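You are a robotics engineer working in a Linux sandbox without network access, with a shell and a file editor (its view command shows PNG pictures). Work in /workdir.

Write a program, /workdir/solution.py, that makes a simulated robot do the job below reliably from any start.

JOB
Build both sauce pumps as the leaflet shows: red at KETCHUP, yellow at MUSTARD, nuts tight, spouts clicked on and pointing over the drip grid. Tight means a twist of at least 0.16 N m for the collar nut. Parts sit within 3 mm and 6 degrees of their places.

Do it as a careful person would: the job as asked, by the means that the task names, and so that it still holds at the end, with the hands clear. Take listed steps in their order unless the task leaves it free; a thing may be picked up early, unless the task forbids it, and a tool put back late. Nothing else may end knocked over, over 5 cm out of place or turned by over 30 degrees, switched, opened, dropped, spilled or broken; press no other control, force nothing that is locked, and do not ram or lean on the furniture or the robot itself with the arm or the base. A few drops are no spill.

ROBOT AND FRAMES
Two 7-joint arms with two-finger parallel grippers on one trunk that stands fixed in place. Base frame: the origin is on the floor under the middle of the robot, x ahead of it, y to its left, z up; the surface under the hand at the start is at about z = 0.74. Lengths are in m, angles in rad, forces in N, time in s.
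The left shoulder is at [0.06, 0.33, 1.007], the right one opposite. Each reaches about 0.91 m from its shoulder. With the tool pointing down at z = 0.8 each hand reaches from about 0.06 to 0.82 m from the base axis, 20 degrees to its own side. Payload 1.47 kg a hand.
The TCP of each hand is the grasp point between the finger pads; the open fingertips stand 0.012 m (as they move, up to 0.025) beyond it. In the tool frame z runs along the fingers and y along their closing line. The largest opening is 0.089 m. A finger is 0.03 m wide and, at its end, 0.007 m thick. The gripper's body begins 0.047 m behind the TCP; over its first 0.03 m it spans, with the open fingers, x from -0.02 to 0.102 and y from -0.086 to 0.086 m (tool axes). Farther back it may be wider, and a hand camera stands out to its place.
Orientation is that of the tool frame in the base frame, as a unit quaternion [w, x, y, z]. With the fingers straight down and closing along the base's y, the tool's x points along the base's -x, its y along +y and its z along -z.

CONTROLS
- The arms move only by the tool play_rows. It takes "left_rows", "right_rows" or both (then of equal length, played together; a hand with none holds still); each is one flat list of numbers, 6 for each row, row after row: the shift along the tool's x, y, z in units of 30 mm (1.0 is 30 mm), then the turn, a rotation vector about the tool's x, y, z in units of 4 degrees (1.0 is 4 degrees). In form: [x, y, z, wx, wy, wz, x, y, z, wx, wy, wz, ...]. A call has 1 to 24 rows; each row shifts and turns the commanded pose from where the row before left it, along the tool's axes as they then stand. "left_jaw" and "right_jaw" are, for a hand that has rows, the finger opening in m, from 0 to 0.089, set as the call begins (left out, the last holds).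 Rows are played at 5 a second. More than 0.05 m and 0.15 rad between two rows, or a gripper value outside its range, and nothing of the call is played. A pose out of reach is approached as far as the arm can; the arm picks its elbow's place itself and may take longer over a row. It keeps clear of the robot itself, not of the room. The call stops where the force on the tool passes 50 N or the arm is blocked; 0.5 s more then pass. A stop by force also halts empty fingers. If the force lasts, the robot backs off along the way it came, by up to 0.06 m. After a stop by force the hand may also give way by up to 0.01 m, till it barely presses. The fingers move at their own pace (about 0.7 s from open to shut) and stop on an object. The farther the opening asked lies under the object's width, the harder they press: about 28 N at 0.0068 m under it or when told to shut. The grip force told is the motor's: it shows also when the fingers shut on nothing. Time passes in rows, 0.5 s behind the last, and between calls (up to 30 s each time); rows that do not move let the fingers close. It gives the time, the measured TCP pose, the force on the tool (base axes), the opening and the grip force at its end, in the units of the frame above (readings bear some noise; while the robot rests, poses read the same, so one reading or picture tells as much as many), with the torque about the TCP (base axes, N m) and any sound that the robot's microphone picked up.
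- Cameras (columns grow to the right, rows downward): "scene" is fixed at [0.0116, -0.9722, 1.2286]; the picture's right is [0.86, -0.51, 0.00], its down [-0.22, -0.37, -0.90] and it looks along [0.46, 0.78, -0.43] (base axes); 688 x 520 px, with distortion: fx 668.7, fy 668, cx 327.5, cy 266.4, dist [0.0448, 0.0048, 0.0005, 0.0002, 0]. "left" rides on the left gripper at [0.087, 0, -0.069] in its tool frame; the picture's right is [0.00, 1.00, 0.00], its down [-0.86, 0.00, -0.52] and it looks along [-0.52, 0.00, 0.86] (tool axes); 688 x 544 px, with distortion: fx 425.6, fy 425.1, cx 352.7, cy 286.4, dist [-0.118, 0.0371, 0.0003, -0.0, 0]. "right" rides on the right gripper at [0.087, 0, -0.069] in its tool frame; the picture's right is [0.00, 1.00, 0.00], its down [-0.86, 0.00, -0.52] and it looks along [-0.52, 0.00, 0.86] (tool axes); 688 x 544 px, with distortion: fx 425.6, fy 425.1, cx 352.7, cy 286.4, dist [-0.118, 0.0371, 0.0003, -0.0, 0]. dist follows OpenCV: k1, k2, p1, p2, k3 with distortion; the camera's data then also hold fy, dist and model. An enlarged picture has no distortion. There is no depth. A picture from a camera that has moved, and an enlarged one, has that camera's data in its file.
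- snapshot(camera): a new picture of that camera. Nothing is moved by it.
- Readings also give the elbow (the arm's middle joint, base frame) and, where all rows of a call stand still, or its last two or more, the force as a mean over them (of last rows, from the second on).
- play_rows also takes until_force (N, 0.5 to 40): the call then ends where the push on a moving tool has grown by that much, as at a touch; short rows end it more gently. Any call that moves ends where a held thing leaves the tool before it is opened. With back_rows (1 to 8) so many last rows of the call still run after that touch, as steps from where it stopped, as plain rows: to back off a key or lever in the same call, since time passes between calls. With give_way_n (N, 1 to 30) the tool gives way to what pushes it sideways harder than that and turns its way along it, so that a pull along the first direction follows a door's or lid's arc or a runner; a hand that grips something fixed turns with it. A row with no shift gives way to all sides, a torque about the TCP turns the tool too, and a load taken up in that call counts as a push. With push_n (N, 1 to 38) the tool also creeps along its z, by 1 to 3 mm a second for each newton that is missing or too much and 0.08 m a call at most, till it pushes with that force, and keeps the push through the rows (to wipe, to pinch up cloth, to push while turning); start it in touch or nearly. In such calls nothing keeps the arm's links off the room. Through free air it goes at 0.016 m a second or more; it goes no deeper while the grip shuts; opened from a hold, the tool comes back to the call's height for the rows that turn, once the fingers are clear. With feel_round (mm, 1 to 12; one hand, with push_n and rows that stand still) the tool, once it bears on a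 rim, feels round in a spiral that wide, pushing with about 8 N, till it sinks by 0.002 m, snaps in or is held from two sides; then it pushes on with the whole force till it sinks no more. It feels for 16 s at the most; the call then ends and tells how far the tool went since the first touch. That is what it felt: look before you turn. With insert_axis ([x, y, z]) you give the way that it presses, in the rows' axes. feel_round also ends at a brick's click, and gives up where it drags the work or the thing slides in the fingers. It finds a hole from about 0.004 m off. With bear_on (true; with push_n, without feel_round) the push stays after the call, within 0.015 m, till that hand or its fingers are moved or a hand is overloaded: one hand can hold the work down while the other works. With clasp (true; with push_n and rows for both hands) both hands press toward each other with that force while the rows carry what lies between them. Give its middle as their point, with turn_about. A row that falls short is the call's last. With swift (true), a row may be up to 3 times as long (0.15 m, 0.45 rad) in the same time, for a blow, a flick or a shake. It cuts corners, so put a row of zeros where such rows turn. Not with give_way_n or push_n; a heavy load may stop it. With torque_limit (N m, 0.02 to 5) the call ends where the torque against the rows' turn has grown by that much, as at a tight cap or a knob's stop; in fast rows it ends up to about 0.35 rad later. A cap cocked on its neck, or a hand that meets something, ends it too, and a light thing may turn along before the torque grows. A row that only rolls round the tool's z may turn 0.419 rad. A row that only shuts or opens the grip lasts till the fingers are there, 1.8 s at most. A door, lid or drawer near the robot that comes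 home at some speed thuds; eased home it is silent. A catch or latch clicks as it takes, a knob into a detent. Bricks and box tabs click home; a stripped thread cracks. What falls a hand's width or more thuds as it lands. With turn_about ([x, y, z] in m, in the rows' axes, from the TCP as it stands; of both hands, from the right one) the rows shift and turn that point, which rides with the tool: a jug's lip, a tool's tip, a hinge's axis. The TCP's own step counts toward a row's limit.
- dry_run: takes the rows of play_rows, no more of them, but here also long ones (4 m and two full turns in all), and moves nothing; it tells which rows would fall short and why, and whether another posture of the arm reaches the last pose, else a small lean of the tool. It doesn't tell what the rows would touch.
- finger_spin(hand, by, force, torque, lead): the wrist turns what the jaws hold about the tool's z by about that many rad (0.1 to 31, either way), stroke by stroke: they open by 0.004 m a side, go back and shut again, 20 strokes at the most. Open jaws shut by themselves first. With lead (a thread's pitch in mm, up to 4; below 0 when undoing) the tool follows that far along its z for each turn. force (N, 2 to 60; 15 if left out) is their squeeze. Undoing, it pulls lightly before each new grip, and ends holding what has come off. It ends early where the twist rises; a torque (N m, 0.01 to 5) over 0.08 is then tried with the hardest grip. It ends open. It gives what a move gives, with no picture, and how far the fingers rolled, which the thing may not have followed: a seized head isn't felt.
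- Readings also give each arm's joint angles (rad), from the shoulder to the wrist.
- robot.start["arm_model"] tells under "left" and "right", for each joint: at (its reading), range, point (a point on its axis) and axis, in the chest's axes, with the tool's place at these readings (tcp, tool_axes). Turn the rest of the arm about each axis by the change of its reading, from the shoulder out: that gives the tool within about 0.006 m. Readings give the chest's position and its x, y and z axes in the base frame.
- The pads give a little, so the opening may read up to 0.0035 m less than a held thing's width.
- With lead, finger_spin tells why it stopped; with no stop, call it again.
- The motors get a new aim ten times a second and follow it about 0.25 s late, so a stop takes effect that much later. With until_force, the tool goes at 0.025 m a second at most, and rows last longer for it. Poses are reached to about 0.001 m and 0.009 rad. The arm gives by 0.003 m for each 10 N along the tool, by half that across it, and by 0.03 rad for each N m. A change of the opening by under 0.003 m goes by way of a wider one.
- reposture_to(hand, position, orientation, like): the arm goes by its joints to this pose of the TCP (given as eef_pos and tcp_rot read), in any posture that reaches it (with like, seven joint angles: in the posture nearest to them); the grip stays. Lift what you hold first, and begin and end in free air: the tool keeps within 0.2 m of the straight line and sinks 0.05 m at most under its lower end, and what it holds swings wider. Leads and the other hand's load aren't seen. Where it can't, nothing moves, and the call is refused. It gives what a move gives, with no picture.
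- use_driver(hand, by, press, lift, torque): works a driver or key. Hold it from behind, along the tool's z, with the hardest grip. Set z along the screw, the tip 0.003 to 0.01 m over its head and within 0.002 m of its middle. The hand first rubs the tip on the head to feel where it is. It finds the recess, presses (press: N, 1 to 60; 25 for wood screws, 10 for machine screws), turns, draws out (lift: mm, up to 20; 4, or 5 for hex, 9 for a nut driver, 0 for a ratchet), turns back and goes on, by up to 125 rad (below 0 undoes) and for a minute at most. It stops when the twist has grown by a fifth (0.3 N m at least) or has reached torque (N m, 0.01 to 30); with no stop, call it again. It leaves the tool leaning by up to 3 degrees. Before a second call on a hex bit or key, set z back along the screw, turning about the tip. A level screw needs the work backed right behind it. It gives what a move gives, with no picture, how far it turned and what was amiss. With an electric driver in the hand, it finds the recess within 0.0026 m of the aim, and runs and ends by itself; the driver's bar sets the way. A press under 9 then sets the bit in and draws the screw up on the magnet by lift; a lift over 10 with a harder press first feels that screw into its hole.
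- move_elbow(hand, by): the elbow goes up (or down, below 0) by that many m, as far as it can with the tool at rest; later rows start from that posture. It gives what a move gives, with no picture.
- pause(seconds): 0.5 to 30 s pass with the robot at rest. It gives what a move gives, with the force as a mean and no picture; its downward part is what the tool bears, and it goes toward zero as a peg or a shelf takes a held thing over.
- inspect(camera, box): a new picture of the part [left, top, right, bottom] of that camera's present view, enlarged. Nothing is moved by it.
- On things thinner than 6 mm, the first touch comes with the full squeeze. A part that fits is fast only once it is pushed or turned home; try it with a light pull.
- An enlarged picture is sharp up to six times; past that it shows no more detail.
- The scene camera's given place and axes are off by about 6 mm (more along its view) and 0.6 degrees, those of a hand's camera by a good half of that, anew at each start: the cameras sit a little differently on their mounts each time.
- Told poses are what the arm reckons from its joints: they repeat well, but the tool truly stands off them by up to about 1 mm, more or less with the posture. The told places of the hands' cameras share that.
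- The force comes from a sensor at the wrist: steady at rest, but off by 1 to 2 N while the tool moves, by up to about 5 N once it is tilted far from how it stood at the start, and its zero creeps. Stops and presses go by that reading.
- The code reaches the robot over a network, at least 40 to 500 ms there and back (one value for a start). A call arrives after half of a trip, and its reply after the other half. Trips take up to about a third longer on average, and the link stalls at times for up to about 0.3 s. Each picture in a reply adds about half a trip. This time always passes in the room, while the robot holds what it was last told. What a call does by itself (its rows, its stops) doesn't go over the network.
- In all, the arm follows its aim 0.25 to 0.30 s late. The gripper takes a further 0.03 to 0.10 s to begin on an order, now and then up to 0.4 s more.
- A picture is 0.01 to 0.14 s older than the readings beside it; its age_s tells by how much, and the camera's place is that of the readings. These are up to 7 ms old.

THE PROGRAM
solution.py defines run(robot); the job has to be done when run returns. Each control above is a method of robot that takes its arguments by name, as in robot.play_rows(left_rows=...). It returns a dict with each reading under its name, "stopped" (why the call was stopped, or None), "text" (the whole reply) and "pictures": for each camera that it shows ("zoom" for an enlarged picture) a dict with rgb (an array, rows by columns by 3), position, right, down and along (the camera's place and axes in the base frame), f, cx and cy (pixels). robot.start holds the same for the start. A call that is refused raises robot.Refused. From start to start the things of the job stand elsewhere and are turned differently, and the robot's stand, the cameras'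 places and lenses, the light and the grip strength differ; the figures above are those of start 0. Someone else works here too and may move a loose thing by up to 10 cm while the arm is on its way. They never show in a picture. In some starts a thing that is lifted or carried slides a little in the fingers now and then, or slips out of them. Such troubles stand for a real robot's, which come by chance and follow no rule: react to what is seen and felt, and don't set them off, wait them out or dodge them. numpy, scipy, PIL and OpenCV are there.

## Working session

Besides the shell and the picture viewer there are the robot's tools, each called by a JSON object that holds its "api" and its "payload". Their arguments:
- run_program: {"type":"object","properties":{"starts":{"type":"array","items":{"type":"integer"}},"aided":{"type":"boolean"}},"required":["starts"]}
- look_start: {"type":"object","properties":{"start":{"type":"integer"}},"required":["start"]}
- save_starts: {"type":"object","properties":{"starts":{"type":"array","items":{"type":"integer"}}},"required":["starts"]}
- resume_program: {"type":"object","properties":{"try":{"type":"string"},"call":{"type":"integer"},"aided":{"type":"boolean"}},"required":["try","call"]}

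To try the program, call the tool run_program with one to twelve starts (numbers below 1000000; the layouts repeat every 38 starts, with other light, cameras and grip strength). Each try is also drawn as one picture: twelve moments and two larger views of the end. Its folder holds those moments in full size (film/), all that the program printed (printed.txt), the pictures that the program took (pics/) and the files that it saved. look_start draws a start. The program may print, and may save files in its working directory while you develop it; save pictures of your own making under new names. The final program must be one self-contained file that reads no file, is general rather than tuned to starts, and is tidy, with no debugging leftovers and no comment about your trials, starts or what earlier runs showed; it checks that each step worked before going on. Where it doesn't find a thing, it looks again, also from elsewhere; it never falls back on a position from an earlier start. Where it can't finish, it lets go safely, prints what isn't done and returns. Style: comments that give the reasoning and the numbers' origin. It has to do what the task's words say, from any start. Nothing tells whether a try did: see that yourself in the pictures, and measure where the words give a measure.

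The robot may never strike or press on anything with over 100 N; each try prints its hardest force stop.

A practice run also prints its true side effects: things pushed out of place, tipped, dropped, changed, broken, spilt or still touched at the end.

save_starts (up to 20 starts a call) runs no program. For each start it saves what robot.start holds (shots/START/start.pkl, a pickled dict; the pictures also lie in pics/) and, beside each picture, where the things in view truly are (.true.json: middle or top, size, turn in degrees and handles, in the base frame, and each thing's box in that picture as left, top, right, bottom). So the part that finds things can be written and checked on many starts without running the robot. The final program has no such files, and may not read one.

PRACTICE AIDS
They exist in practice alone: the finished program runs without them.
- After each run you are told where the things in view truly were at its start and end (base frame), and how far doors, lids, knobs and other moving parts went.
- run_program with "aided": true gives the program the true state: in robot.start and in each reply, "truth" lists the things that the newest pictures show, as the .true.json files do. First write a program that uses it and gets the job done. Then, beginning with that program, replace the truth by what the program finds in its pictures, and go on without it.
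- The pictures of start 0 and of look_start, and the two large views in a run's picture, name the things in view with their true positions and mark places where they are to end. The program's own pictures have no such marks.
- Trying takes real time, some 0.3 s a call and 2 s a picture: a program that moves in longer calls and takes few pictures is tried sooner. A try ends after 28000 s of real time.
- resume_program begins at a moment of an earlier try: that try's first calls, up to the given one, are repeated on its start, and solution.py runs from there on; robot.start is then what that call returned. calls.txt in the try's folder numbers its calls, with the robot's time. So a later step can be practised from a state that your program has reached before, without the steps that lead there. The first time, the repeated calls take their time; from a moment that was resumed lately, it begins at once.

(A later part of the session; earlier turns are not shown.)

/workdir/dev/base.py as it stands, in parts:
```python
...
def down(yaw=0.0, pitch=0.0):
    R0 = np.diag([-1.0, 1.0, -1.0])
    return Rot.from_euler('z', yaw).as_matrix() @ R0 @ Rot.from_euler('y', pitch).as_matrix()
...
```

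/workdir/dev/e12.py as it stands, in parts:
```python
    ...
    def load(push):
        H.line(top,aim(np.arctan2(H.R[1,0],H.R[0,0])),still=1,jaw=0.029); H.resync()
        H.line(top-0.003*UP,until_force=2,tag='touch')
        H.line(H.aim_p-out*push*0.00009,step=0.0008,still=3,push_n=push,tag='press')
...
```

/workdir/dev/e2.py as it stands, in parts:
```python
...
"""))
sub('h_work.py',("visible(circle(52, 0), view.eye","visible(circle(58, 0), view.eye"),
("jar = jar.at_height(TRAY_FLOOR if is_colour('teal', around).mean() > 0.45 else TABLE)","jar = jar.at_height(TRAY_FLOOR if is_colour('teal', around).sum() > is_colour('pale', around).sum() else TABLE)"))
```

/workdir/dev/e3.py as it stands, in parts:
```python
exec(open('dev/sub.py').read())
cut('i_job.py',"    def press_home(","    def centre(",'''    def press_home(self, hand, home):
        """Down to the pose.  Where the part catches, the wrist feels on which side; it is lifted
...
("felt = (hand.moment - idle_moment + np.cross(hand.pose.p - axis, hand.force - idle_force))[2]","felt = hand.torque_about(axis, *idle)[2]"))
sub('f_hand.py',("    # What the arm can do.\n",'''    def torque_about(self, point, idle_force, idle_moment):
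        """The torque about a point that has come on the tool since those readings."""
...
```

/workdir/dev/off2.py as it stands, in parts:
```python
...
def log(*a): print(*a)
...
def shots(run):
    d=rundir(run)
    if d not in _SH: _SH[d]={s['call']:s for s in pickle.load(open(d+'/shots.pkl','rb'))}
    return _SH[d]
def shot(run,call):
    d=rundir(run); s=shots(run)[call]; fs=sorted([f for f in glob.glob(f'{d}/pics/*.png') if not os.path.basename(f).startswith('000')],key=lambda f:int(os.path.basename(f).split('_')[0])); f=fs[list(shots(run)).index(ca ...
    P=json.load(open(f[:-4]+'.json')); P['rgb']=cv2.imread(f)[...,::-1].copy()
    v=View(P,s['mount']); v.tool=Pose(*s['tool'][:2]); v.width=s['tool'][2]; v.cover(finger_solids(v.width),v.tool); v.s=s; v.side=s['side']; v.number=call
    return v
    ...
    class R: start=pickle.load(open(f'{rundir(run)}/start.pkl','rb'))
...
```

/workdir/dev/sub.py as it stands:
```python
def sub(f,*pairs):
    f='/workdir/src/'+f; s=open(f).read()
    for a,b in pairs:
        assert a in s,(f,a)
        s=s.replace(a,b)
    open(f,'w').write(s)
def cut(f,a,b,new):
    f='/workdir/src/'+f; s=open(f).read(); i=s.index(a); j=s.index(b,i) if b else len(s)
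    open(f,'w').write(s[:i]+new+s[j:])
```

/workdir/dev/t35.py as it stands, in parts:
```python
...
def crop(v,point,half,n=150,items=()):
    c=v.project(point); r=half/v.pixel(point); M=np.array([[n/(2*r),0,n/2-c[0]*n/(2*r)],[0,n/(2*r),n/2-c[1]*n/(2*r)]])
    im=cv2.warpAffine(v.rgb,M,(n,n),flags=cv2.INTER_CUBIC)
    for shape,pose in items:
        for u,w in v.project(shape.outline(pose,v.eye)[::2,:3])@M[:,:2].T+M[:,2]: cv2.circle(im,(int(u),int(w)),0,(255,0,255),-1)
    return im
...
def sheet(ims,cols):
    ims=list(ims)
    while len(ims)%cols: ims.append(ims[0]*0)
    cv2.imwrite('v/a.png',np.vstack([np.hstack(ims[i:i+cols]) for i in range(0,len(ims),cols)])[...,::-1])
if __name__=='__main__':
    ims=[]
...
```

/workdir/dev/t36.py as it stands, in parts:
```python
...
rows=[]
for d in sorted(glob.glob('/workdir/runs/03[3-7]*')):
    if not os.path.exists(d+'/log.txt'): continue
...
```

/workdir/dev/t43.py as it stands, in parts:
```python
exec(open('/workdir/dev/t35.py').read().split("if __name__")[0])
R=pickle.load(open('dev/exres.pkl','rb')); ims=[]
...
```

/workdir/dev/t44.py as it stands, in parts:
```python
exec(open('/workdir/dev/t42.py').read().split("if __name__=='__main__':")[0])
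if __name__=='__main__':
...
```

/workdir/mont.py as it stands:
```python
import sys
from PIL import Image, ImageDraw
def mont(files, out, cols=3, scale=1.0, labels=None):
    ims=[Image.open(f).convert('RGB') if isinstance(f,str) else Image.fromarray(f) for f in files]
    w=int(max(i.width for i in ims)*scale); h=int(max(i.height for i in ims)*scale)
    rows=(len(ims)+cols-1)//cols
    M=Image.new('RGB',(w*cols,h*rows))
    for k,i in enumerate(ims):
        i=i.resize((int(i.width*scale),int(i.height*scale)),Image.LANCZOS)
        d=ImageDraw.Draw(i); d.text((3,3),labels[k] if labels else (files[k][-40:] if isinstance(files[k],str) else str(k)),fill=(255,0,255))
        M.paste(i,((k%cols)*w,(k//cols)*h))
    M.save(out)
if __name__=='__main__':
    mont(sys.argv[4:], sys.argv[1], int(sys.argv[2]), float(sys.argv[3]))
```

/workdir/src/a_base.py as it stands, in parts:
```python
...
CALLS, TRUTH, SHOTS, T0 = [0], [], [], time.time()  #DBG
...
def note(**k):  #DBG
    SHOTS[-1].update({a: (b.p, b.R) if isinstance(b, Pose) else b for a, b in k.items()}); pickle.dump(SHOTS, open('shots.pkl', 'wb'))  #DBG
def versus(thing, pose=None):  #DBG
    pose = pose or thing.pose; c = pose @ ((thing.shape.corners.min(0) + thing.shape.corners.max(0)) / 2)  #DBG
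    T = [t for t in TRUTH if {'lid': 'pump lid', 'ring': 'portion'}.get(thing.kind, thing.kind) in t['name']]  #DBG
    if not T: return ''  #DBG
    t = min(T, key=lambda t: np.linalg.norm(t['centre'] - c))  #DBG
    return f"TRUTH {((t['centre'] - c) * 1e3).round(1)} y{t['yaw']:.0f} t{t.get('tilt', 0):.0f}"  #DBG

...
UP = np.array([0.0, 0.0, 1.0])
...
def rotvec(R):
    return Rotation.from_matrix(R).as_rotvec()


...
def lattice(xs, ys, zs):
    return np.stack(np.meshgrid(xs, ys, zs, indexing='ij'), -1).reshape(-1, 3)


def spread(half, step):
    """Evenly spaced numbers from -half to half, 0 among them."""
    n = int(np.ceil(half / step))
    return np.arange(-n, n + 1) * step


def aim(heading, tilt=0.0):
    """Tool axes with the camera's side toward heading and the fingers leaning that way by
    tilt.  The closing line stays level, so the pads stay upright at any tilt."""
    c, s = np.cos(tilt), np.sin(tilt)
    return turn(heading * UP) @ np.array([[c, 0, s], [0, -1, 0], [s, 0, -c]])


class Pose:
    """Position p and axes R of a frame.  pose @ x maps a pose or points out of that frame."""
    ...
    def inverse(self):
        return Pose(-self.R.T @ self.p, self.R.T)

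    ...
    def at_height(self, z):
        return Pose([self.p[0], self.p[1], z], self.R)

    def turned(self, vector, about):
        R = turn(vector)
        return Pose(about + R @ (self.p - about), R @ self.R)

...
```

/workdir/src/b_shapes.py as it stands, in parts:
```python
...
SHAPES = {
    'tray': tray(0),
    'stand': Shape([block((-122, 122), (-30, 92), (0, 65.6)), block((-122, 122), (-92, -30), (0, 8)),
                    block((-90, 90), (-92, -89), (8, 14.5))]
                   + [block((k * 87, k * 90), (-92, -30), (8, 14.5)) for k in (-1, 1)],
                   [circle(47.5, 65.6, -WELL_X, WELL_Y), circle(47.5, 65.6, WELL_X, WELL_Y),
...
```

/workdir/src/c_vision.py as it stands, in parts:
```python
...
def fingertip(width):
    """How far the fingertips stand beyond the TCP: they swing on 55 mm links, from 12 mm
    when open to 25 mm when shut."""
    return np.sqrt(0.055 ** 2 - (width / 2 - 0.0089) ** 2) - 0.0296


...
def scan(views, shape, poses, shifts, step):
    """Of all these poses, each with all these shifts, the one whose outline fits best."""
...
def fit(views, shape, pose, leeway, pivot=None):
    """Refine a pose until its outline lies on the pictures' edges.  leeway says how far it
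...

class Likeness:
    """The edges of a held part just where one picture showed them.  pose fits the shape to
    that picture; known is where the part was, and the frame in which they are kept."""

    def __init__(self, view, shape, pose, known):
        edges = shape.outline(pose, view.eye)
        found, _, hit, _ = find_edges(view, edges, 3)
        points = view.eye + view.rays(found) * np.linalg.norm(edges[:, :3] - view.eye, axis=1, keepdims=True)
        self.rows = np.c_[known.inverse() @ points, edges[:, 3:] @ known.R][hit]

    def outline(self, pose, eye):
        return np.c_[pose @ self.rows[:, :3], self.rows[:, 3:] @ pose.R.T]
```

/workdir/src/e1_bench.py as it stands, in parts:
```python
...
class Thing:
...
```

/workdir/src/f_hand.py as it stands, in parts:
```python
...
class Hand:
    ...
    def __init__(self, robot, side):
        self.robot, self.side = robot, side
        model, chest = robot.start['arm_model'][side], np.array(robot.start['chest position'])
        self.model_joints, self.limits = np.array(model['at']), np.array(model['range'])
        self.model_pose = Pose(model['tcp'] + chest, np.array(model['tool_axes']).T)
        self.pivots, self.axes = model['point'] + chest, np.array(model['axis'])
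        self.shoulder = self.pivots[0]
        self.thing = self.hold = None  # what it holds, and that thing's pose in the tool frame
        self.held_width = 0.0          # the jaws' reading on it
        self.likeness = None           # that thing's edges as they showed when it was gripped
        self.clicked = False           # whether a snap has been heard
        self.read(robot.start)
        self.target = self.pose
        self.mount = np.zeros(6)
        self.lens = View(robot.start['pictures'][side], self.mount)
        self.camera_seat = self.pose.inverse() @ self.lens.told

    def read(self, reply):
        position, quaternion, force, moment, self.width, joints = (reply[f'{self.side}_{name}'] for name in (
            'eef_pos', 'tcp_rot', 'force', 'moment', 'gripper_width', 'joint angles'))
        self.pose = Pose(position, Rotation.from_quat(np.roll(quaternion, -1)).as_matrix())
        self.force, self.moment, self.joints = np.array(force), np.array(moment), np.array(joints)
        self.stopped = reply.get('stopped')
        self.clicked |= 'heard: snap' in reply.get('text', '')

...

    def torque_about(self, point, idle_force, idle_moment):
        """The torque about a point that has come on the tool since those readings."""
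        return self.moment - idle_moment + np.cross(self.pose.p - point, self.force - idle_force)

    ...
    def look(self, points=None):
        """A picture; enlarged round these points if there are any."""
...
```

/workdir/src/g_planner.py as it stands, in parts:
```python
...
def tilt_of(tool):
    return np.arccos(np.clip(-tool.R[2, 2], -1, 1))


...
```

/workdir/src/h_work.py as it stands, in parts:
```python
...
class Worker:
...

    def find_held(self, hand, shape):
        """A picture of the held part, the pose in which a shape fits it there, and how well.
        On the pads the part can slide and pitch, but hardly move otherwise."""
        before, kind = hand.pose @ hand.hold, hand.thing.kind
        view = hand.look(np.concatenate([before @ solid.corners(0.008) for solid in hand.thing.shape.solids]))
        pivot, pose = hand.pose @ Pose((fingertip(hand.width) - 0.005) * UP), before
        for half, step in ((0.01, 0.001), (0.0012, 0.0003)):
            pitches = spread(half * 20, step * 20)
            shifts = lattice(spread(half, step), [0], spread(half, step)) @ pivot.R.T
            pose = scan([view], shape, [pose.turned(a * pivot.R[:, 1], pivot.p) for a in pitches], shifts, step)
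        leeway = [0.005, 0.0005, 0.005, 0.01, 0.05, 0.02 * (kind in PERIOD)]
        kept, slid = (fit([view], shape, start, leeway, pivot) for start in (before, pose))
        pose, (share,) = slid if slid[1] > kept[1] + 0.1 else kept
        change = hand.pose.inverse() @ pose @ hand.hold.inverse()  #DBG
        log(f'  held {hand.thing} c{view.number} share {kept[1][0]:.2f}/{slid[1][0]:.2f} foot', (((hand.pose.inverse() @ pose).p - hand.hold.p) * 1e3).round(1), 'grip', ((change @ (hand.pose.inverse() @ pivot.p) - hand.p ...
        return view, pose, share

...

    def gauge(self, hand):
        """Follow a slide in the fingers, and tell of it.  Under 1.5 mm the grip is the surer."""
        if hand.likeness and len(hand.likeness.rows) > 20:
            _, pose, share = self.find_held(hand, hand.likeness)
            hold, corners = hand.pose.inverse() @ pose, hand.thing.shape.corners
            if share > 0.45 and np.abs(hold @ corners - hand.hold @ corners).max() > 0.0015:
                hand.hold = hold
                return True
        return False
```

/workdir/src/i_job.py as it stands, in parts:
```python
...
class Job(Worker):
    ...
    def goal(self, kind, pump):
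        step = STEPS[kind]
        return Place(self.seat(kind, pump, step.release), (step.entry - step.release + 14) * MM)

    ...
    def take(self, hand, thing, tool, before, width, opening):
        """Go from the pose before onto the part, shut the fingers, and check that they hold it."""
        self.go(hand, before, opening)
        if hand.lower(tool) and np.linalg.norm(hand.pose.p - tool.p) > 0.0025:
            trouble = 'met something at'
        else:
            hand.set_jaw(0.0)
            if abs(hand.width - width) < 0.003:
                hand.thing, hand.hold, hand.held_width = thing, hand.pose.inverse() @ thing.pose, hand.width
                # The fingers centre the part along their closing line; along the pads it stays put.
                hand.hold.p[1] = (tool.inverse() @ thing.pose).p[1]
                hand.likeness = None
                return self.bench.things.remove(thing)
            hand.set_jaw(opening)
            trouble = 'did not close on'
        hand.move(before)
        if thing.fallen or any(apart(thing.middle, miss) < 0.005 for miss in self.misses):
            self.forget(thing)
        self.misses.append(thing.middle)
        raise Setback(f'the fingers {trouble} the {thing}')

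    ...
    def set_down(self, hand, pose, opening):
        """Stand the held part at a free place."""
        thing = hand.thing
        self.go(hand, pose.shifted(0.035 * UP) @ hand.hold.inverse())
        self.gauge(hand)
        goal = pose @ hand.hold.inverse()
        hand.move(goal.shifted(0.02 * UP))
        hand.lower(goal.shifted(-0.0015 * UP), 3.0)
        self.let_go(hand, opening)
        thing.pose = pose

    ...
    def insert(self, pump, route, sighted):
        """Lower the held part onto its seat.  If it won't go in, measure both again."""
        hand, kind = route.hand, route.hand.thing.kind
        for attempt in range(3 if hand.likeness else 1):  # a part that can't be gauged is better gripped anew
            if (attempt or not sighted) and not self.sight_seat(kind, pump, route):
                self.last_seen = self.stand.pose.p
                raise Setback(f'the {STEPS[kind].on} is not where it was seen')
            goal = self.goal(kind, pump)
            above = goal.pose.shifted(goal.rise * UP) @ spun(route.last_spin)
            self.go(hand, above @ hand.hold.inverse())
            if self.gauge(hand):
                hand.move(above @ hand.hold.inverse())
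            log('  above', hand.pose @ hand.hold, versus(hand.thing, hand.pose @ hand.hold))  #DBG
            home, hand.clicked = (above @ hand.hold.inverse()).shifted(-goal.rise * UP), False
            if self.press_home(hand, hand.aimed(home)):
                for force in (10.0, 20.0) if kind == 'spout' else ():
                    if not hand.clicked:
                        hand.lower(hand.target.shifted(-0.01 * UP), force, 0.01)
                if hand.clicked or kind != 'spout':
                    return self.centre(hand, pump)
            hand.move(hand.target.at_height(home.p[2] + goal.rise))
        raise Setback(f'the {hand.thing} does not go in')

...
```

```bash
cd /workdir && cat dev/show.py | head -30; sed -n '/STEP plunger red/,/above \[641.5/p' runs/037_start24/log.txt | grep "^    c" | cut -c1-170; python3 dev/show.py 037_start24:530 037_start24:535 037_start24:545 037_start24:590 037_start24:639 037_start24:684
```

```text
exec(open('/workdir/dev/off2.py').read())
ims=[]
for a in sys.argv[1:]:
    run,c=a.split(':'); v=shot(run,int(c.rstrip('b'))); s=v.s
    P=Pose(*s['before' if c.endswith('b') else 'pose']) if 'pose' in s else None
    im=draw(v,[(SHAPES[s['kind']],P)] if P and s['kind'] in SHAPES else []); im=cv2.resize(im,None,fx=0.66,fy=0.66,interpolation=cv2.INTER_AREA); cv2.putText(im,a,(2,12),0,0.45,(255,0,255)); ims.append(im)
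while len(ims)%3: ims.append(ims[0]*0)
cv2.imwrite('v/a.png',np.vstack([np.hstack(ims[i:i+3]) for i in range(0,len(ims),3)])[...,::-1])
    c524 876.8 l repo  [269.9 579.9 1129.9 y51.6 t0.2] w34.6 f [ 0.7  0.4 -0.7] mz0.02 q3=-0.0 q7=0.0
    c525 879.9 r repo  [621.8 -108.6 949.1 y26.4 t17.2] w33.9 f [-0.2  0.7  0.6] mz-0.06 q3=0.0 q7=-0.1
    c528 884.2 r repo  [488.5 177.4 963.2 y45.1 t17.3] w33.9 f [-0.1  0.6  0.6] mz-0.07 q3=0.0 q7=0.1
    c531 888.1 r play rows=4 jaw=0.028 [530.4 221.2 883.3 y45.0 t17.3] w28.2 f [-0.2  0.6  0.8] mz-0.08 q3=0.0 q7=0.1
    c532 890.5 r play rows=8 force=4.0 [530.8 221.1 852.7 y45.0 t17.3] w28.2 f [-0.2  0.7  0.7] mz-0.07 q3=0.0 q7=0.1
    c533 892.2 r play rows=4 jaw=0.0 [530.8 221.2 852.9 y45.0 t17.3] w11.5 f [-0.3  0.7  0.8] mz-0.07 q3=0.0 q7=0.1
    c536 895.8 r play rows=2 [530.7 221.5 886.9 y45.0 t17.3] w11.5 f [-0.4  0.7  0.4] mz-0.07 q3=0.0 q7=0.1
    c537 897.1 r play rows=2 [530.5 221.2 901.0 y45.0 t17.3] w11.5 f [-0.2  0.7  0.2] mz-0.08 q3=0.0 q7=0.1
    c538 898.3 r repo  [591.9 122.1 901.2 y38.8 t16.9] w11.5 f [-0.6  1.   0.4] mz-0.07 q3=0.0 q7=0.0
    c539 899.6 r play rows=2 [592.6 120.8 915.4 y38.8 t17.0] w11.5 f [-0.2  0.7  0.2] mz-0.08 q3=0.0 q7=0.0
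    c540 901.5 r repo  [629.5 14.0 916.0 y32.8 t17.0] w11.5 f [0.  0.6 0.1] mz-0.06 q3=-0.0 q7=-0.0
    c541 904.0 r play rows=4 [630.1 12.5 1036.3 y32.8 t17.0] w11.5 f [0.  0.8 0.1] mz-0.06 q3=-0.0 q7=-0.0
    c542 906.0 r repo  [644.1 -94.9 1035.6 y26.8 t17.3] w11.5 f [0.  0.7 0.3] mz-0.08 q3=0.0 q7=-0.1
    c543 907.9 r play rows=2 [644.2 -96.5 1006.4 y26.3 t17.3] w11.5 f [-0.2  0.7  0.1] mz-0.08 q3=0.0 q7=-0.1
    c546 910.6 r play rows=2 [647.0 -94.5 1009.4 y26.5 t11.1] w11.5 f [-0.4  0.6  0.1] mz-0.06 q3=0.0 q7=-0.1
```

View /workdir/v/a.png

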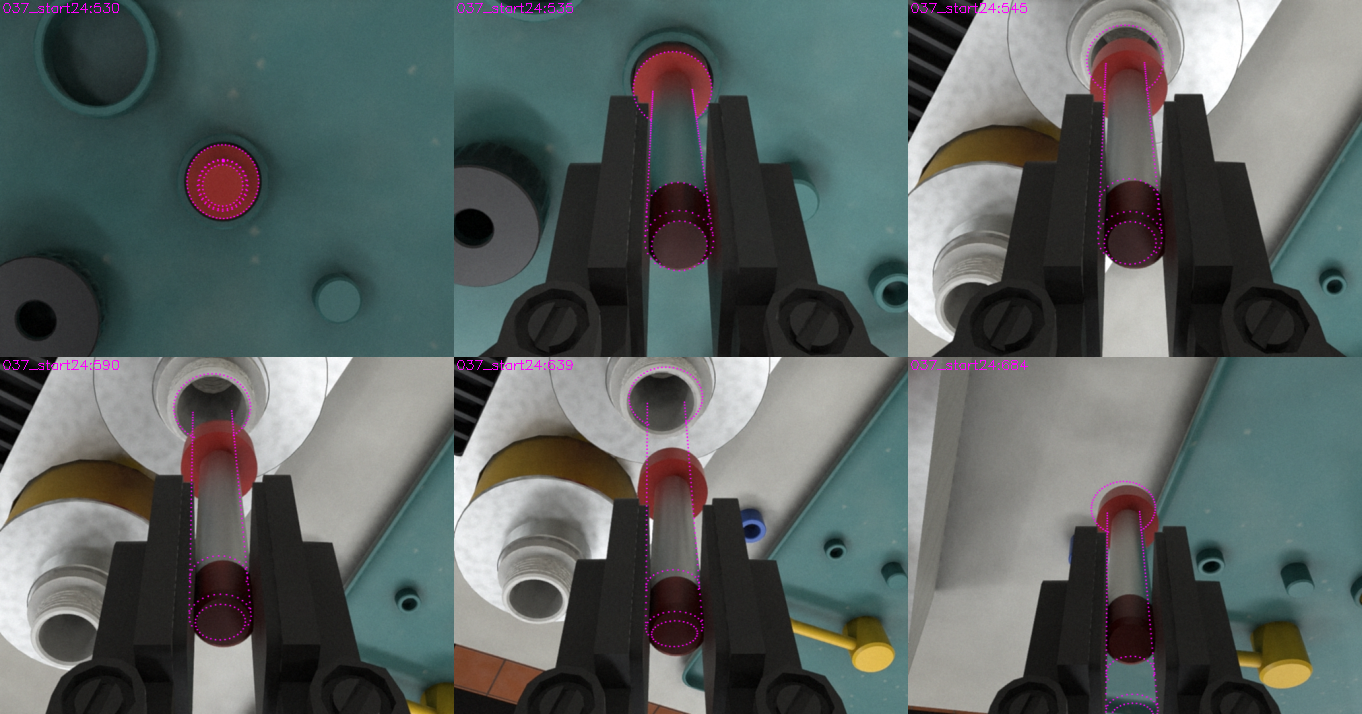

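```bash
cd /workdir && cat > dev/t46.py <<'E'
exec(open('/workdir/dev/off2.py').read())
pairs=[]
for d in sorted(glob.glob('/workdir/runs/03[3-7]*')):
    if not os.path.exists(d+'/shots.pkl'): continue
    L={int(m[1]):m[0] for m in re.finditer(r'held [a-z ]+ c(\d+) share.*',open(d+'/log.txt').read())}
    ref=None; first=False
    for c,s in shots(d).items():
        if s.get('what')=='ref': ref=s; first=True
        elif s.get('what')=='gauge' and ref and ref['kind']==s['kind'] and c in L:
            P,B=Pose(*s['pose']),Pose(*s['before']); C=SHAPES[s['kind']].corners
            pairs.append(dict(run=d,ref=ref['call'],call=c,kind=s['kind'],move=np.abs(P@C-B@C).max(),share=s['share'],refshare=ref['share'],line=L[c],first=first)); first=False
pickle.dump(pairs,open('dev/pairs.pkl','wb'))
print(len(pairs),Counter(p['kind'] for p in pairs))
for i,p in enumerate(pairs):
    if p['move']>0.0015 or p['share']<0.45: print(i,os.path.basename(p['run'])[:3]+os.path.basename(p['run'])[9:],f"r{p['refshare']:.2f} {p['move']*1e3:.1f}",'' if p['first'] else '+',re.sub(r' +',' ',p['line'][5:170]))
E
python3 dev/t46.py
```

```text
190 Counter({'cylinder': 35, 'jar': 32, 'plunger': 28, 'lid': 27, 'ring': 21, 'nut': 18, 'spout': 16, 'grid': 13})
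7 03413 r0.97 2.6  red plunger c463 share 0.74/0.97 foot [ 0. -0.6 2.6] grip [-0.1 -0.3 2.6] turn [0.2 0. 0. ] fit TRUTH [ 0. -0.2 -0.5] y-115 t0 dead TRUTH [ 0.2 0.1 -3.1] y-115
11 0342 r0.86 2.9  cylinder c178 share 0.70/0.92 foot [-1.5 -0.9 -2.3] grip [ 1.3 -0. -2.3] turn [ 0.5 -1.6 -0. ] fit TRUTH [ 0.2 -1.1 0.2] y-40 t1 dead TRUTH [-0. -0.8 2.5] y-40 t
16 0342 r0.77 13.9 + cylinder c354 share 0.36/0.71 foot [19.2 0.3 -0.2] grip [-3.1 0. 2.4] turn [-0.1 12.4 -0. ] fit TRUTH [ 2.8 -3.4 2.3] y-45 t13 dead TRUTH [ 7.9 -8.6 1.1] y-45 
23 03612 r0.99 4.7  yellow jar c279 share 0.29/0.98 foot [-1.1 0.8 4.2] grip [-0.2 0.7 4.2] turn [-0. -0.6 0. ] fit TRUTH [-0.1 0.7 -0.5] y-149 t1 dead TRUTH [-0.5 -0.1 -4.7] y-1
28 03612 r0.95 2.4  red plunger c560 share 0.83/0.97 foot [-0.5 0.4 2.3] grip [ 0.4 -0.2 2.3] turn [-0.4 -0.6 0. ] fit TRUTH [-0.3 -0. 0.1] y-122 t1 dead TRUTH [-0.3 -0.1 -2.2] y-
43 03614 r0.77 3.7  ring c1232 share 0.18/0.65 foot [-3.4 -0.3 1.5] grip [-3.6 -0.3 1.3] turn [0.1 1.7 0. ] fit TRUTH [4.5 0.3 2.5] y35 t0 dead TRUTH [ 1. -0.5 1. ] y35 t0
55 0363 r0.98 3.6  red jar c383 share 0.51/0.97 foot [ 0.7 -0.3 3.3] grip [ 0.3 -0.2 3.2] turn [0.1 0.3 0. ] fit TRUTH [-0.1 -0.2 -0. ] y101 t0 dead TRUTH [ 0.1 0.3 -3.3] y101 t0
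74 0368 r0.88 1.5  ring c1280 share 0.58/0.71 foot [ 1.4 -0.5 -0.2] grip [ 0.9 -0.5 -0.2] turn [0.1 4.1 0.1] fit TRUTH [-1.1 -0.5 -0.3] y46 t0 dead TRUTH [-0.1 -0.5 -0.1] y46 t0
81 03720 r0.88 2.1  lid c199 share 0.21/0.92 foot [0.5 0.3 2. ] grip [0.4 0.3 2. ] turn [ 0. 0.1 -0. ] fit dead 
94 03721 r0.85 2.1  yellow jar c338 share 0.38/0.97 foot [ 1.2 -0.2 -1.8] grip [ 1.1 -0.7 -2. ] turn [-0.4 0.1 -0. ] fit dead 
105 03721 r0.96 2.1  red spout c950 share 0.56/0.42 foot [-0.4 1.5 1.2] grip [-0.4 1.5 1.2] turn [ 0.1 0.1 -1.8] fit dead 
106 03721 r0.98 1.6  yellow spout c980 share 0.31/0.63 foot [-0.5 -1.2 -0.6] grip [-0.4 -1.2 -0.6] turn [-0. -0.3 -1.2] fit dead 
122 03723 r0.97 6.2  yellow plunger c465 share 0.54/0.97 foot [0.1 0.3 6.2] grip [-0. 0.6 6.2] turn [0.2 0.1 0. ] fit dead 
134 03724 r0.57 2.0  cylinder c380 share 0.78/0.72 foot [-1. 1.6 -0.4] grip [-0.4 0.2 0. ] turn [-0.9 -0.4 -0. ] fit dead 
136 03724 r0.41 7.8  red plunger c545 share 0.42/0.80 foot [ 7.5 -0.5 6. ] grip [-1.9 0.2 2.6] turn [0.5 6.4 0. ] fit dead 
137 03724 r0.41 11.5 + red plunger c590 share 0.51/0.78 foot [12.7 -0.8 3.2] grip [-0.9 0.2 0. ] turn [0.6 8.6 0.2] fit dead 
138 03724 r0.41 15.7 + red plunger c639 share 0.43/0.64 foot [17.5 -0. -1.2] grip [ 1.1 0.2 -2.4] turn [ 0.1 10.1 0. ] fit dead 
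139 03724 r0.41 24.6 + red plunger c684 share 0.16/0.56 foot [-26.9 0.6 -9.5] grip [-11.8 0.6 -8.6] turn [-0. -9.6 0. ] fit dead 
144 03724 r0.94 7.2  ring c1122 share 0.17/0.65 foot [-5.2 0.7 5.5] grip [-6.3 0.8 5.6] turn [0.2 8.4 0.6] fit dead 
147 03724 r0.94 8.1 + ring c1254 share 0.51/0.81 foot [ 5.8 -0.4 -6.6] grip [ 7. -0.3 -6.2] turn [ 0.5 -5.3 -0. ] fit dead 
148 03724 r0.95 2.0  ring c1277 share 0.46/0.68 foot [ 0.5 0.7 -1.3] grip [ 0. 0.7 -1.3] turn [-0.2 3.7 -0. ] fit dead 
150 03724 r0.97 1.8  red spout c1340 share 0.75/0.92 foot [-1.7 0.1 -0.1] grip [-1.7 0.1 -0.1] turn [ 0.1 -0.3 -0.2] fit dead 
162 03725 r1.00 2.0  ring c838 share 0.47/0.82 foot [ 0.4 0.1 -1.2] grip [-0.1 0.1 -1.2] turn [-0.1 3.9 -0. ] fit dead 
163 03725 r0.56 3.7  ring c872 share 0.46/0.92 foot [-3.3 0.1 2.8] grip [-3.2 0.1 2.6] turn [-0. -1. 0.] fit dead 
164 03725 r0.56 2.3 + ring c917 share 0.94/0.96 foot [ 2. 0.4 -2.3] grip [ 1.9 0.4 -2.2] turn [-0.1 0.9 0. ] fit dead 
166 03725 r0.77 3.7  yellow spout c1051 share 0.65/0.95 foot [-0.3 0.8 2.4] grip [-0.5 0.9 2.3] turn [0.1 0.8 0.6] fit dead 
180 03726 r0.96 1.9  red spout c828 share 0.56/0.96 foot [-0.3 0.2 -1.9] grip [-0.3 0.2 -1.9] turn [-0. -0.2 -0.1] fit dead 
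181 03726 r0.94 1.6  yellow spout c860 share 0.63/0.64 foot [-0. -1.1 0.2] grip [-0. -1.3 0.2] turn [ 0.2 0. -1.4] fit dead 
188 03727 r0.84 3.9  cylinder c275 share 0.95/0.94 foot [4.5 0.5 1.8] grip [ 0.5 0.1 -1.2] turn [-0.3 2.6 -0. ] fit dead 
```

```bash
cd /workdir && cat > dev/t47.py <<'E'
exec(open('/workdir/dev/t35.py').read().split("if __name__")[0])
pairs=pickle.load(open('dev/pairs.pkl','rb')); ims=[]
for i in map(int,sys.argv[1:]):
    p=pairs[i]; a,b=shot(p['run'],p['ref']),shot(p['run'],p['call']); S=SHAPES[p['kind']]
    hold=a.tool.inverse()@Pose(*a.s['before']); half=min(S.reach+.008,.035)
    for v,items in ((a,[(S,Pose(*a.s['pose']))]),(b,()),(b,[(S,Pose(*b.s['pose']))])):
        im=crop(v,v.tool@hold@S.middle,half,230,items); cv2.putText(im,str(i),(2,12),0,.45,(255,255,0)); ims.append(im)
sheet(ims,6)
E
python3 dev/t47.py 43 144 163 148 74 162 188 134
```

```text
(no output)
```

View /workdir/v/a.png

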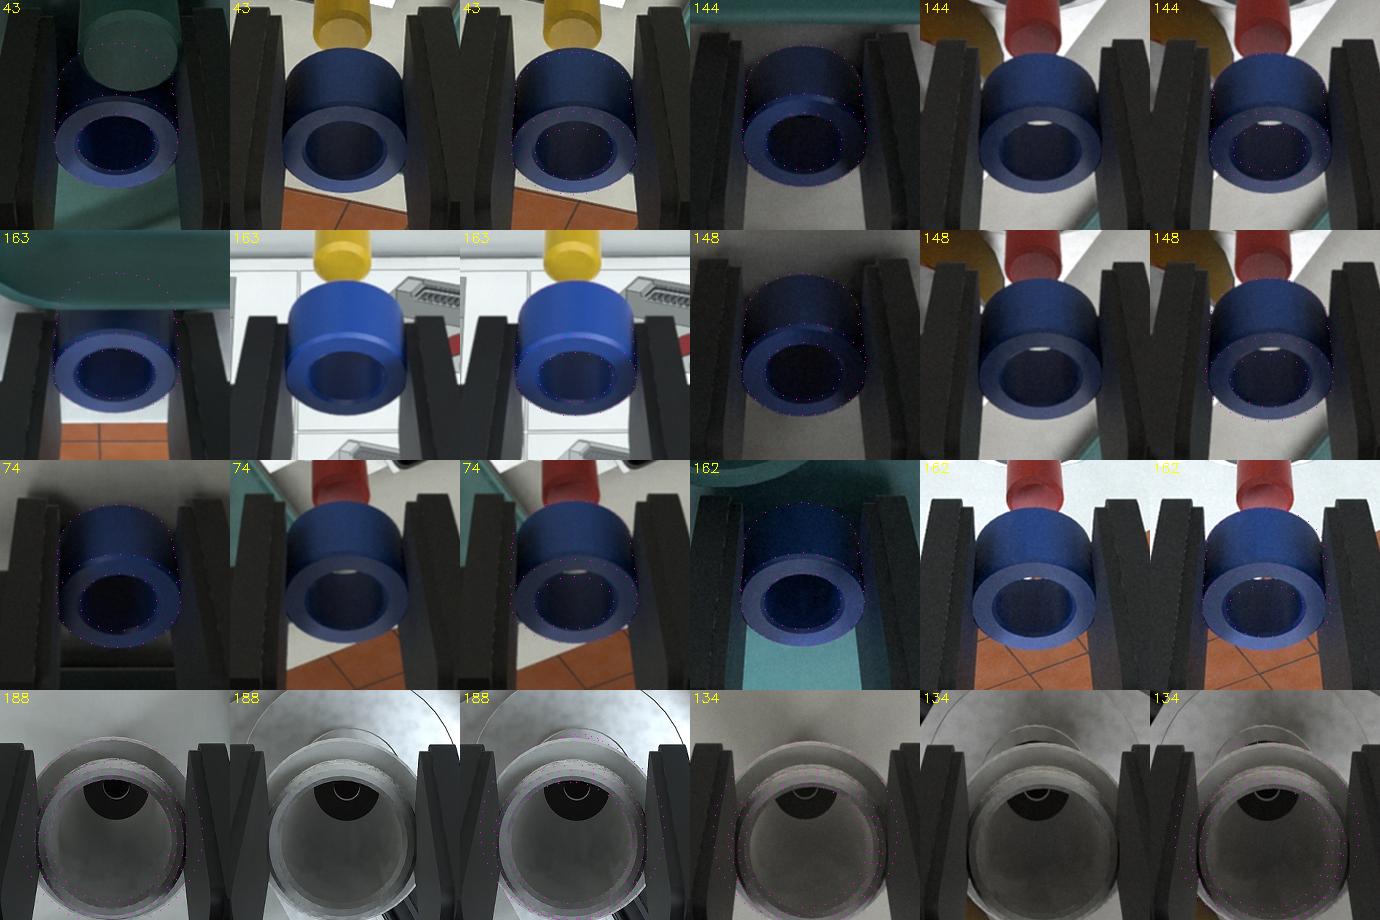

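```bash
cd /workdir && python3 - <<'E'
exec(open('dev/sub.py').read())
cut('h_work.py','    def find_held(self',None,'''    def look_at_held(self, hand):
        before = hand.pose @ hand.hold
        return hand.look(np.concatenate([before @ solid.corners(0.008) for solid in hand.thing.shape.solids]))

    def memorise(self, hand):
        """Note how the part looks in the fingers while its pose is still known.  The ball's
        mirror images and the spring's like coils would mislead, and their seats forgive a slide."""
        if hand.thing.kind not in ('ball', 'spring'):
            view, shape, known = self.look_at_held(hand), hand.thing.shape, hand.pose @ hand.hold
            pose, (share,) = fit([view], shape, known, ON_PADS, hand.pads())
            log(f'  ref {hand.thing} c{view.number} share {share:.2f}'); note(kind=hand.thing.kind, pose=pose, before=known, what='ref', share=share)  #DBG
            if share > 0.4:
                hand.likeness = Likeness(view, shape, pose, known)

    def gauge(self, hand, jolted=False):
        """Follow a slide in the fingers, and tell of it.  Under 1.5 mm the grip is the surer."""
        if hand.likeness and len(hand.likeness.rows) > 20:
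            view, before, corners = self.look_at_held(hand), hand.pose @ hand.hold, hand.thing.shape.corners
            pose, share = hand.likeness.locate(view, before, hand.pads(), jolted)
            log(f'  held {hand.thing} c{view.number} share {share:.2f} foot', ((pose.p - before.p) * 1e3).round(1), 'turn', np.degrees(rotvec(pose.R @ before.R.T)).round(1), 'fit', versus(hand.thing, pose), 'dead', versus(hand.thing, before)); note(kind=hand.thing.kind, pose=pose, before=before, what='gauge', share=share)  #DBG
            if share > 0.45 and np.abs(pose @ corners - before @ corners).max() > 0.0015:
                hand.hold = hand.pose.inverse() @ pose
                return True
        return False
''')
cut('c_vision.py','\n\n\nclass Likeness','class Likeness','''

# The leeway of a held part: it can slide and pitch on the pads, but hardly move otherwise.
ON_PADS = [0.005, 0.0005, 0.005, 0.01, 0.05, 0.01]


''')
open('src/c_vision.py','a').write('''
    def locate(self, view, before, pads, jolted):
        """Where a later picture shows the part, and how well.  Left alone, it only slides down.
        One picture tells depth poorly, and rims behind the part may pass for its own, so any
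        other move is believed only on a very good fit, or after a jolt."""
        plumb = Pose(pads.p, aim(pads.yaw))
        slid = scan([view], self, [before], np.outer(spread(0.01, 0.0003), UP), 0.0003)
        pose, (share,) = max((fit([view], self, start, [0.0001, 0.0005, 0.005, 0.01, 0.002, 0.01], plumb)
                              for start in (before, slid)), key=lambda result: result[1][0])
        other = before
        for half, step in ((0.01, 0.001), (0.0012, 0.0003)):
            poses = [other.turned(pitch * pads.R[:, 1], pads.p) for pitch in spread(half * 20, step * 20)]
            other = scan([view], self, poses, lattice(spread(half, step), [0], spread(half, step)) @ pads.R.T, step)
        other, (rival,) = fit([view], self, other, ON_PADS, pads)
        self.shares = share, rival  #DBG
        return (other, rival) if rival > max(share + 0.2, 0.6 if jolted else 0.88) else (pose, share)
''')
sub('f_hand.py',('''    def torque_about(''','''    def pads(self):
        """The frame in the middle of the pads' ends, where they hold a part."""
        return self.pose @ Pose((fingertip(self.width) - 0.005) * UP)

    def torque_about('''))
sub('i_job.py',('''            if self.gauge(hand):
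''','''            if self.gauge(hand, jolted=attempt > 0):
'''),('''        self.gauge(hand)
''','''        self.gauge(hand, jolted=self.jolted)
'''))
sub('i_job.py',('self.gauge(hand, jolted=self.jolted)','self.gauge(hand)'),('self.gauge(hand, jolted=attempt > 0)','self.gauge(hand)'),
('''            hand.move(hand.target.at_height(home.p[2] + goal.rise))
''','''            hand.likeness and setattr(hand.likeness, 'jolted', True)
'''))
sub('i_job.py',('''            hand.likeness and setattr(hand.likeness, 'jolted', True)
''','''            hand.jolted = True
            hand.move(hand.target.at_height(home.p[2] + goal.rise))
'''),('''                hand.likeness = None
''','''                hand.likeness, hand.jolted = None, False
'''))
sub('h_work.py',('def gauge(self, hand, jolted=False)','def gauge(self, hand)'),('hand.pads(), jolted)','hand.pads(), hand.jolted)'))
sub('f_hand.py',('''        self.clicked = False ''','''        self.jolted = False            # whether it has been pressed on something since
        self.clicked = False '''))
E
sed -n '/^def fit/,/^class Likeness/p' src/c_vision.py | tail -12
cat > dev/t48.py <<'E'
exec(open('/workdir/dev/off2.py').read()); cv2.setNumThreads(1)
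pairs=pickle.load(open('dev/pairs.pkl','rb'))
def one(i):
    p=pairs[i]; a,b=shot(p['run'],p['ref']),shot(p['run'],p['call']); S=SHAPES[p['kind']]; known=Pose(*a.s['before'])
    pads=lambda v: v.tool@Pose((fingertip(v.width)-.005)*UP)
    pose,(rs,)=fit([a],S,known,ON_PADS,pads(a))
    if rs<=0.4: return i,f"noref {rs:.2f} was {p['refshare']:.2f}",9
    L=Likeness(a,S,pose,known); before=b.tool@a.tool.inverse()@known
    pose,share=L.locate(b,before,pads(b),not p['first']); TRUTH[:]=b.s['truth']; T=Thing(p['kind'],pose)
    move=np.abs(pose@S.corners-before@S.corners).max()
    return i,f"ref {p['refshare']:.2f}>{rs:.2f} sh {L.shares[0]:.2f}/{L.shares[1]:.2f} tilt {np.degrees(tilt_of(b.tool)):.0f} foot {((pose.p-before.p)*1e3).round(1)} turn {np.degrees(rotvec(pose.R@before.R.T)).round(1)} {versus(T)[6:24]}",move*(share>.45)+9*(rs<p['refshare']-.1 or share<.45)
if __name__=='__main__':
    from multiprocessing import Pool
    with Pool(2) as P: R=P.map(one,range(len(pairs)),4)
    for i,t,m in R:
        if m>.0015 or pairs[i]['move']>.0015: print(i,pairs[i]['kind'],'' if pairs[i]['first'] else '+','*'*(.0015<m%9),re.sub(' +',' ',t))
E
OMP_NUM_THREADS=1 OPENBLAS_NUM_THREADS=1 timeout 570 python3 dev/t48.py
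```

```text
            close = np.abs(miss) < max(1, 0.0003 / view.pixel(points.mean(0)))
            shares.append((hit & close).sum() / max(clear.sum(), 0.5 * len(clear)))
        x = x + np.linalg.solve(normal_matrix, pull)
        pose = pivot @ Pose(x[:3], turn(x[3:])) @ local
    return pose, np.array(shares)


# The leeway of a held part: it can slide and pitch on the pads, but hardly move otherwise.
ON_PADS = [0.005, 0.0005, 0.005, 0.01, 0.05, 0.01]


class Likeness:Traceback (most recent call last):
  File "/workdir/dev/t48.py", line 16, in <module>
    if m>.0015 or pairs[i]['move']>.0015: print(i,pairs[i]['kind'],'' if pairs[i]['first'] else '+','*'*(.0015<m%9),re.sub(' +',' ',t))
                                                                                                    ~~~^^~~~~~~~~~~
TypeError: can't multiply sequence by non-int of type 'numpy.bool'
```

```bash
cd /workdir && sed -i "s/'\*'\*(.0015<m%9)/'*'*int(.0015<m%9)/" dev/t48.py; OMP_NUM_THREADS=1 OPENBLAS_NUM_THREADS=1 timeout 570 python3 dev/t48.py
```

```text
7 plunger  * ref 0.97>0.97 sh 0.97/0.97 tilt 0 foot [ 0.3 0.4 -2.5] turn [ 0.2 -0.1 0. ] [-0.1 -0.1 -0.6] y
8 plunger + * ref 0.97>0.97 sh 0.97/0.97 tilt 0 foot [ 0.4 0.1 -2.9] turn [ 0.1 -0.3 -0. ] [ 0.1 -0.3 0.5] y
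9 plunger + * ref 0.97>0.97 sh 0.97/0.48 tilt 0 foot [ 0.8 0.3 -2.5] turn [ 0. -0.3 -0. ] [-0.3 -0.1 0.1] y
10 plunger + * ref 0.97>0.97 sh 0.98/0.98 tilt 0 foot [ 0.8 0.5 -2.9] turn [ 0.2 -0.4 0. ] [-0.6 0.2 0.1] y
11 cylinder   ref 0.86>0.87 sh 0.72/0.92 tilt 1 foot [-0.3 0.9 0.2] turn [0.5 0.2 0. ] [ 0.2 -1.2 2.3] y
12 cylinder + * ref 0.86>0.87 sh 0.69/0.92 tilt 1 foot [-3.5 -2. 2.1] turn [-1. 2.4 0. ] [ 1.6 -1. 0.9] y
13 cylinder + * ref 0.86>0.87 sh 0.69/0.93 tilt 0 foot [-2.9 -1.1 2.2] turn [-1. 2.1 0. ] [ 1.2 -0.9 -0.1] y
14 cylinder + * ref 0.86>0.87 sh 0.72/0.95 tilt 1 foot [-2.1 -0.5 1.9] turn [-0.4 1.6 0. ] [ 1.6 -0.7 0.6] y
16 cylinder + * ref 0.77>0.74 sh 0.46/0.70 tilt 0 foot [ 12.9 -13.1 -0.3] turn [-8.6 -8.5 0. ] [ 3.2 -3.8 2.6] y
23 jar  * ref 0.99>0.99 sh 0.98/0.98 tilt 0 foot [-0.6 -0.9 -4.2] turn [-0.1 0.4 0.1] [-0.2 0.7 -0.5] y
28 plunger  * ref 0.95>0.96 sh 0.98/0.97 tilt 0 foot [-0.4 -0.6 -2.7] turn [-0.5 0.2 -0. ] [-0. 0. 0.5] y
34 jar   ref 0.99>0.46 sh 0.91/0.90 tilt 0 foot [-0.4 0.3 0. ] turn [-0. 0. 0.3] [-0.4 -1.6 -0.7] y
39 plunger   ref 0.87>0.72 sh 0.96/0.95 tilt 0 foot [0.2 0.4 0.4] turn [ 0. -0. -0.] [ 0.3 0.4 -0.2] y
43 ring   ref 0.77>0.53 sh 0.94/0.95 tilt 0 foot [-0.1 0.4 1.1] turn [-0.1 -0. -0.1] [ 1.1 -0.8 -0.1] y
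54 ring   ref 0.87>0.68 sh 0.87/0.86 tilt 17 foot [ 0. -0.2 0.2] turn [0.1 0.1 0. ] [ 0.6 -0.1 -0. ] y
55 jar  * ref 0.98>0.98 sh 0.97/0.97 tilt 0 foot [ 0.1 0.6 -3.4] turn [ 0.2 -0.1 0.2] [-0. -0.1 0. ] y
57 jar   ref 0.95>0.70 sh 0.91/0.92 tilt 0 foot [-0.3 0.3 -0.7] turn [ 0.2 -0. -0.3] [ 0.1 -0.2 0.8] y
74 ring   ref 0.88>0.88 sh 0.78/0.72 tilt 0 foot [ 0.2 0.4 -1.1] turn [ 0.1 -0.1 -0. ] [-0.3 -0.9 1. ] y
75 ring   ref 0.99>0.73 sh 0.89/0.67 tilt 0 foot [-0.2 0.2 0.7] turn [-0. -0.1 0. ] [-0.6 -0.2 -0.5] y
81 lid  * ref 0.88>0.87 sh 0.92/0.92 tilt 0 foot [ 0.4 -0.2 -2.2] turn [-0. 0. 0.] 
88 ring   ref 0.89>0.73 sh 0.99/1.00 tilt 0 foot [ 0.1 -0.3 0.6] turn [ 0.1 0. -0. ] 
89 ring   ref 0.96>0.84 sh 0.93/0.86 tilt 17 foot [0.1 0.1 0. ] turn [-0.1 0.1 -0. ] 
94 jar   noref 0.25 was 0.85
97 cylinder  * ref 0.61>0.63 sh 0.71/0.88 tilt 34 foot [ 0. 0.6 -6.4] turn [ 0.3 0. -0. ] 
105 spout  * ref 0.96>0.96 sh 0.57/0.42 tilt 0 foot [ 0.1 1.5 -0.8] turn [-0.1 0.1 1.5] 
106 spout   ref 0.98>0.98 sh 0.51/0.51 tilt 0 foot [0. 0.4 1. ] turn [-0.8 0.1 0.7] 
108 jar   ref 1.00>0.43 sh 0.84/0.97 tilt 17 foot [0.4 0.5 0.5] turn [ 0.1 -0.2 0.4] 
122 plunger  * ref 0.97>0.97 sh 0.97/0.97 tilt 0 foot [ 0.3 -0.2 -6.1] turn [ 0.2 0. -0. ] 
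126 ring   ref 0.93>0.66 sh 0.96/0.96 tilt 0 foot [0.2 0.3 0.4] turn [-0. 0. 0.] 
130 jar   ref 0.89>0.49 sh 0.94/0.85 tilt 0 foot [-0. -0.3 0. ] turn [ 0.1 0.1 -0.2] 
131 jar  * ref 0.99>0.99 sh 0.98/0.99 tilt 0 foot [-0.4 -0.9 -0.6] turn [-0.1 0.1 0.9] 
134 cylinder   ref 0.57>0.57 sh 0.71/0.85 tilt 34 foot [ 0.2 -1. 0.3] turn [-0.4 -0.2 0. ] 
136 plunger   ref 0.41>0.41 sh 0.93/0.80 tilt 17 foot [ 0.6 -0.5 -0.9] turn [-0.1 -0.2 0.1] 
137 plunger +  ref 0.41>0.41 sh 0.91/0.89 tilt 11 foot [ 0.6 -1. -0.5] turn [-0.4 -0.2 0.2] 
138 plunger +  ref 0.41>0.41 sh 0.87/0.69 tilt 3 foot [ 0.5 -1.2 -0. ] turn [-0.5 -0.2 0.2] 
139 plunger + * ref 0.41>0.41 sh 0.55/0.80 tilt 8 foot [ 1.6 -0.5 -3.1] turn [-0.1 -1.5 0.3] 
144 ring  * ref 0.94>0.83 sh 0.61/0.56 tilt 0 foot [ 0.2 -0.3 1.8] turn [0.1 0. 0. ] 
145 ring +  ref 0.94>0.83 sh 0.66/0.67 tilt 8 foot [ 0.2 -0.3 1. ] turn [0.1 0. 0. ] 
146 ring +  ref 0.94>0.83 sh 0.63/0.51 tilt 8 foot [ 0.2 -0.4 1. ] turn [ 0.1 0. -0. ] 
147 ring +  ref 0.94>0.83 sh 0.86/0.84 tilt 9 foot [-0.1 0. 0.5] turn [ 0. -0.2 -0. ] 
148 ring   ref 0.95>0.74 sh 0.52/0.54 tilt 0 foot [ 0.2 -0.4 0.8] turn [-0. -0. 0.] 
149 ring   ref 0.95>0.61 sh 0.97/0.97 tilt 0 foot [ 0.1 0.1 -0.5] turn [ 0.1 -0. -0. ] 
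150 spout  * ref 0.97>0.97 sh 0.78/0.92 tilt 0 foot [ 0.1 -0.1 1.3] turn [0.1 0.1 0.1] 
154 jar  * ref 0.98>0.76 sh 0.98/0.98 tilt 0 foot [ 1.2 -0.1 0.2] turn [ 0.2 -0.1 -1. ] 
162 ring   ref 1.00>0.71 sh 1.00/0.98 tilt 0 foot [-0.1 -0.1 0.8] turn [ 0.1 -0. 0. ] 
163 ring   ref 0.56>0.56 sh 0.96/0.92 tilt 9 foot [0. 0.3 0.7] turn [ 0. 0.1 -0.1] 
164 ring +  ref 0.56>0.56 sh 0.94/0.92 tilt 8 foot [0. 0.5 0.8] turn [ 0. 0.1 -0.2] 
166 spout  * ref 0.77>0.76 sh 0.80/0.95 tilt 17 foot [ 0.2 -0.1 -2.1] turn [0.7 0.8 0. ] 
168 jar   noref 0.29 was 0.99
180 spout  * ref 0.96>0.90 sh 0.80/0.99 tilt 17 foot [-0.2 0.1 3.2] turn [0.4 0.1 0.2] 
181 spout  * ref 0.94>0.94 sh 0.65/0.55 tilt 8 foot [ 0.1 1.1 -0.2] turn [-0.1 -0. 1.4] 
184 jar   ref 0.93>0.58 sh 0.84/0.83 tilt 0 foot [-0.3 -0.2 0.1] turn [ 0.1 0.1 -0.3] 
188 cylinder   ref 0.84>0.84 sh 0.92/0.94 tilt 35 foot [-0.3 0.1 0.2] turn [ 0. -0. 0.] 
```

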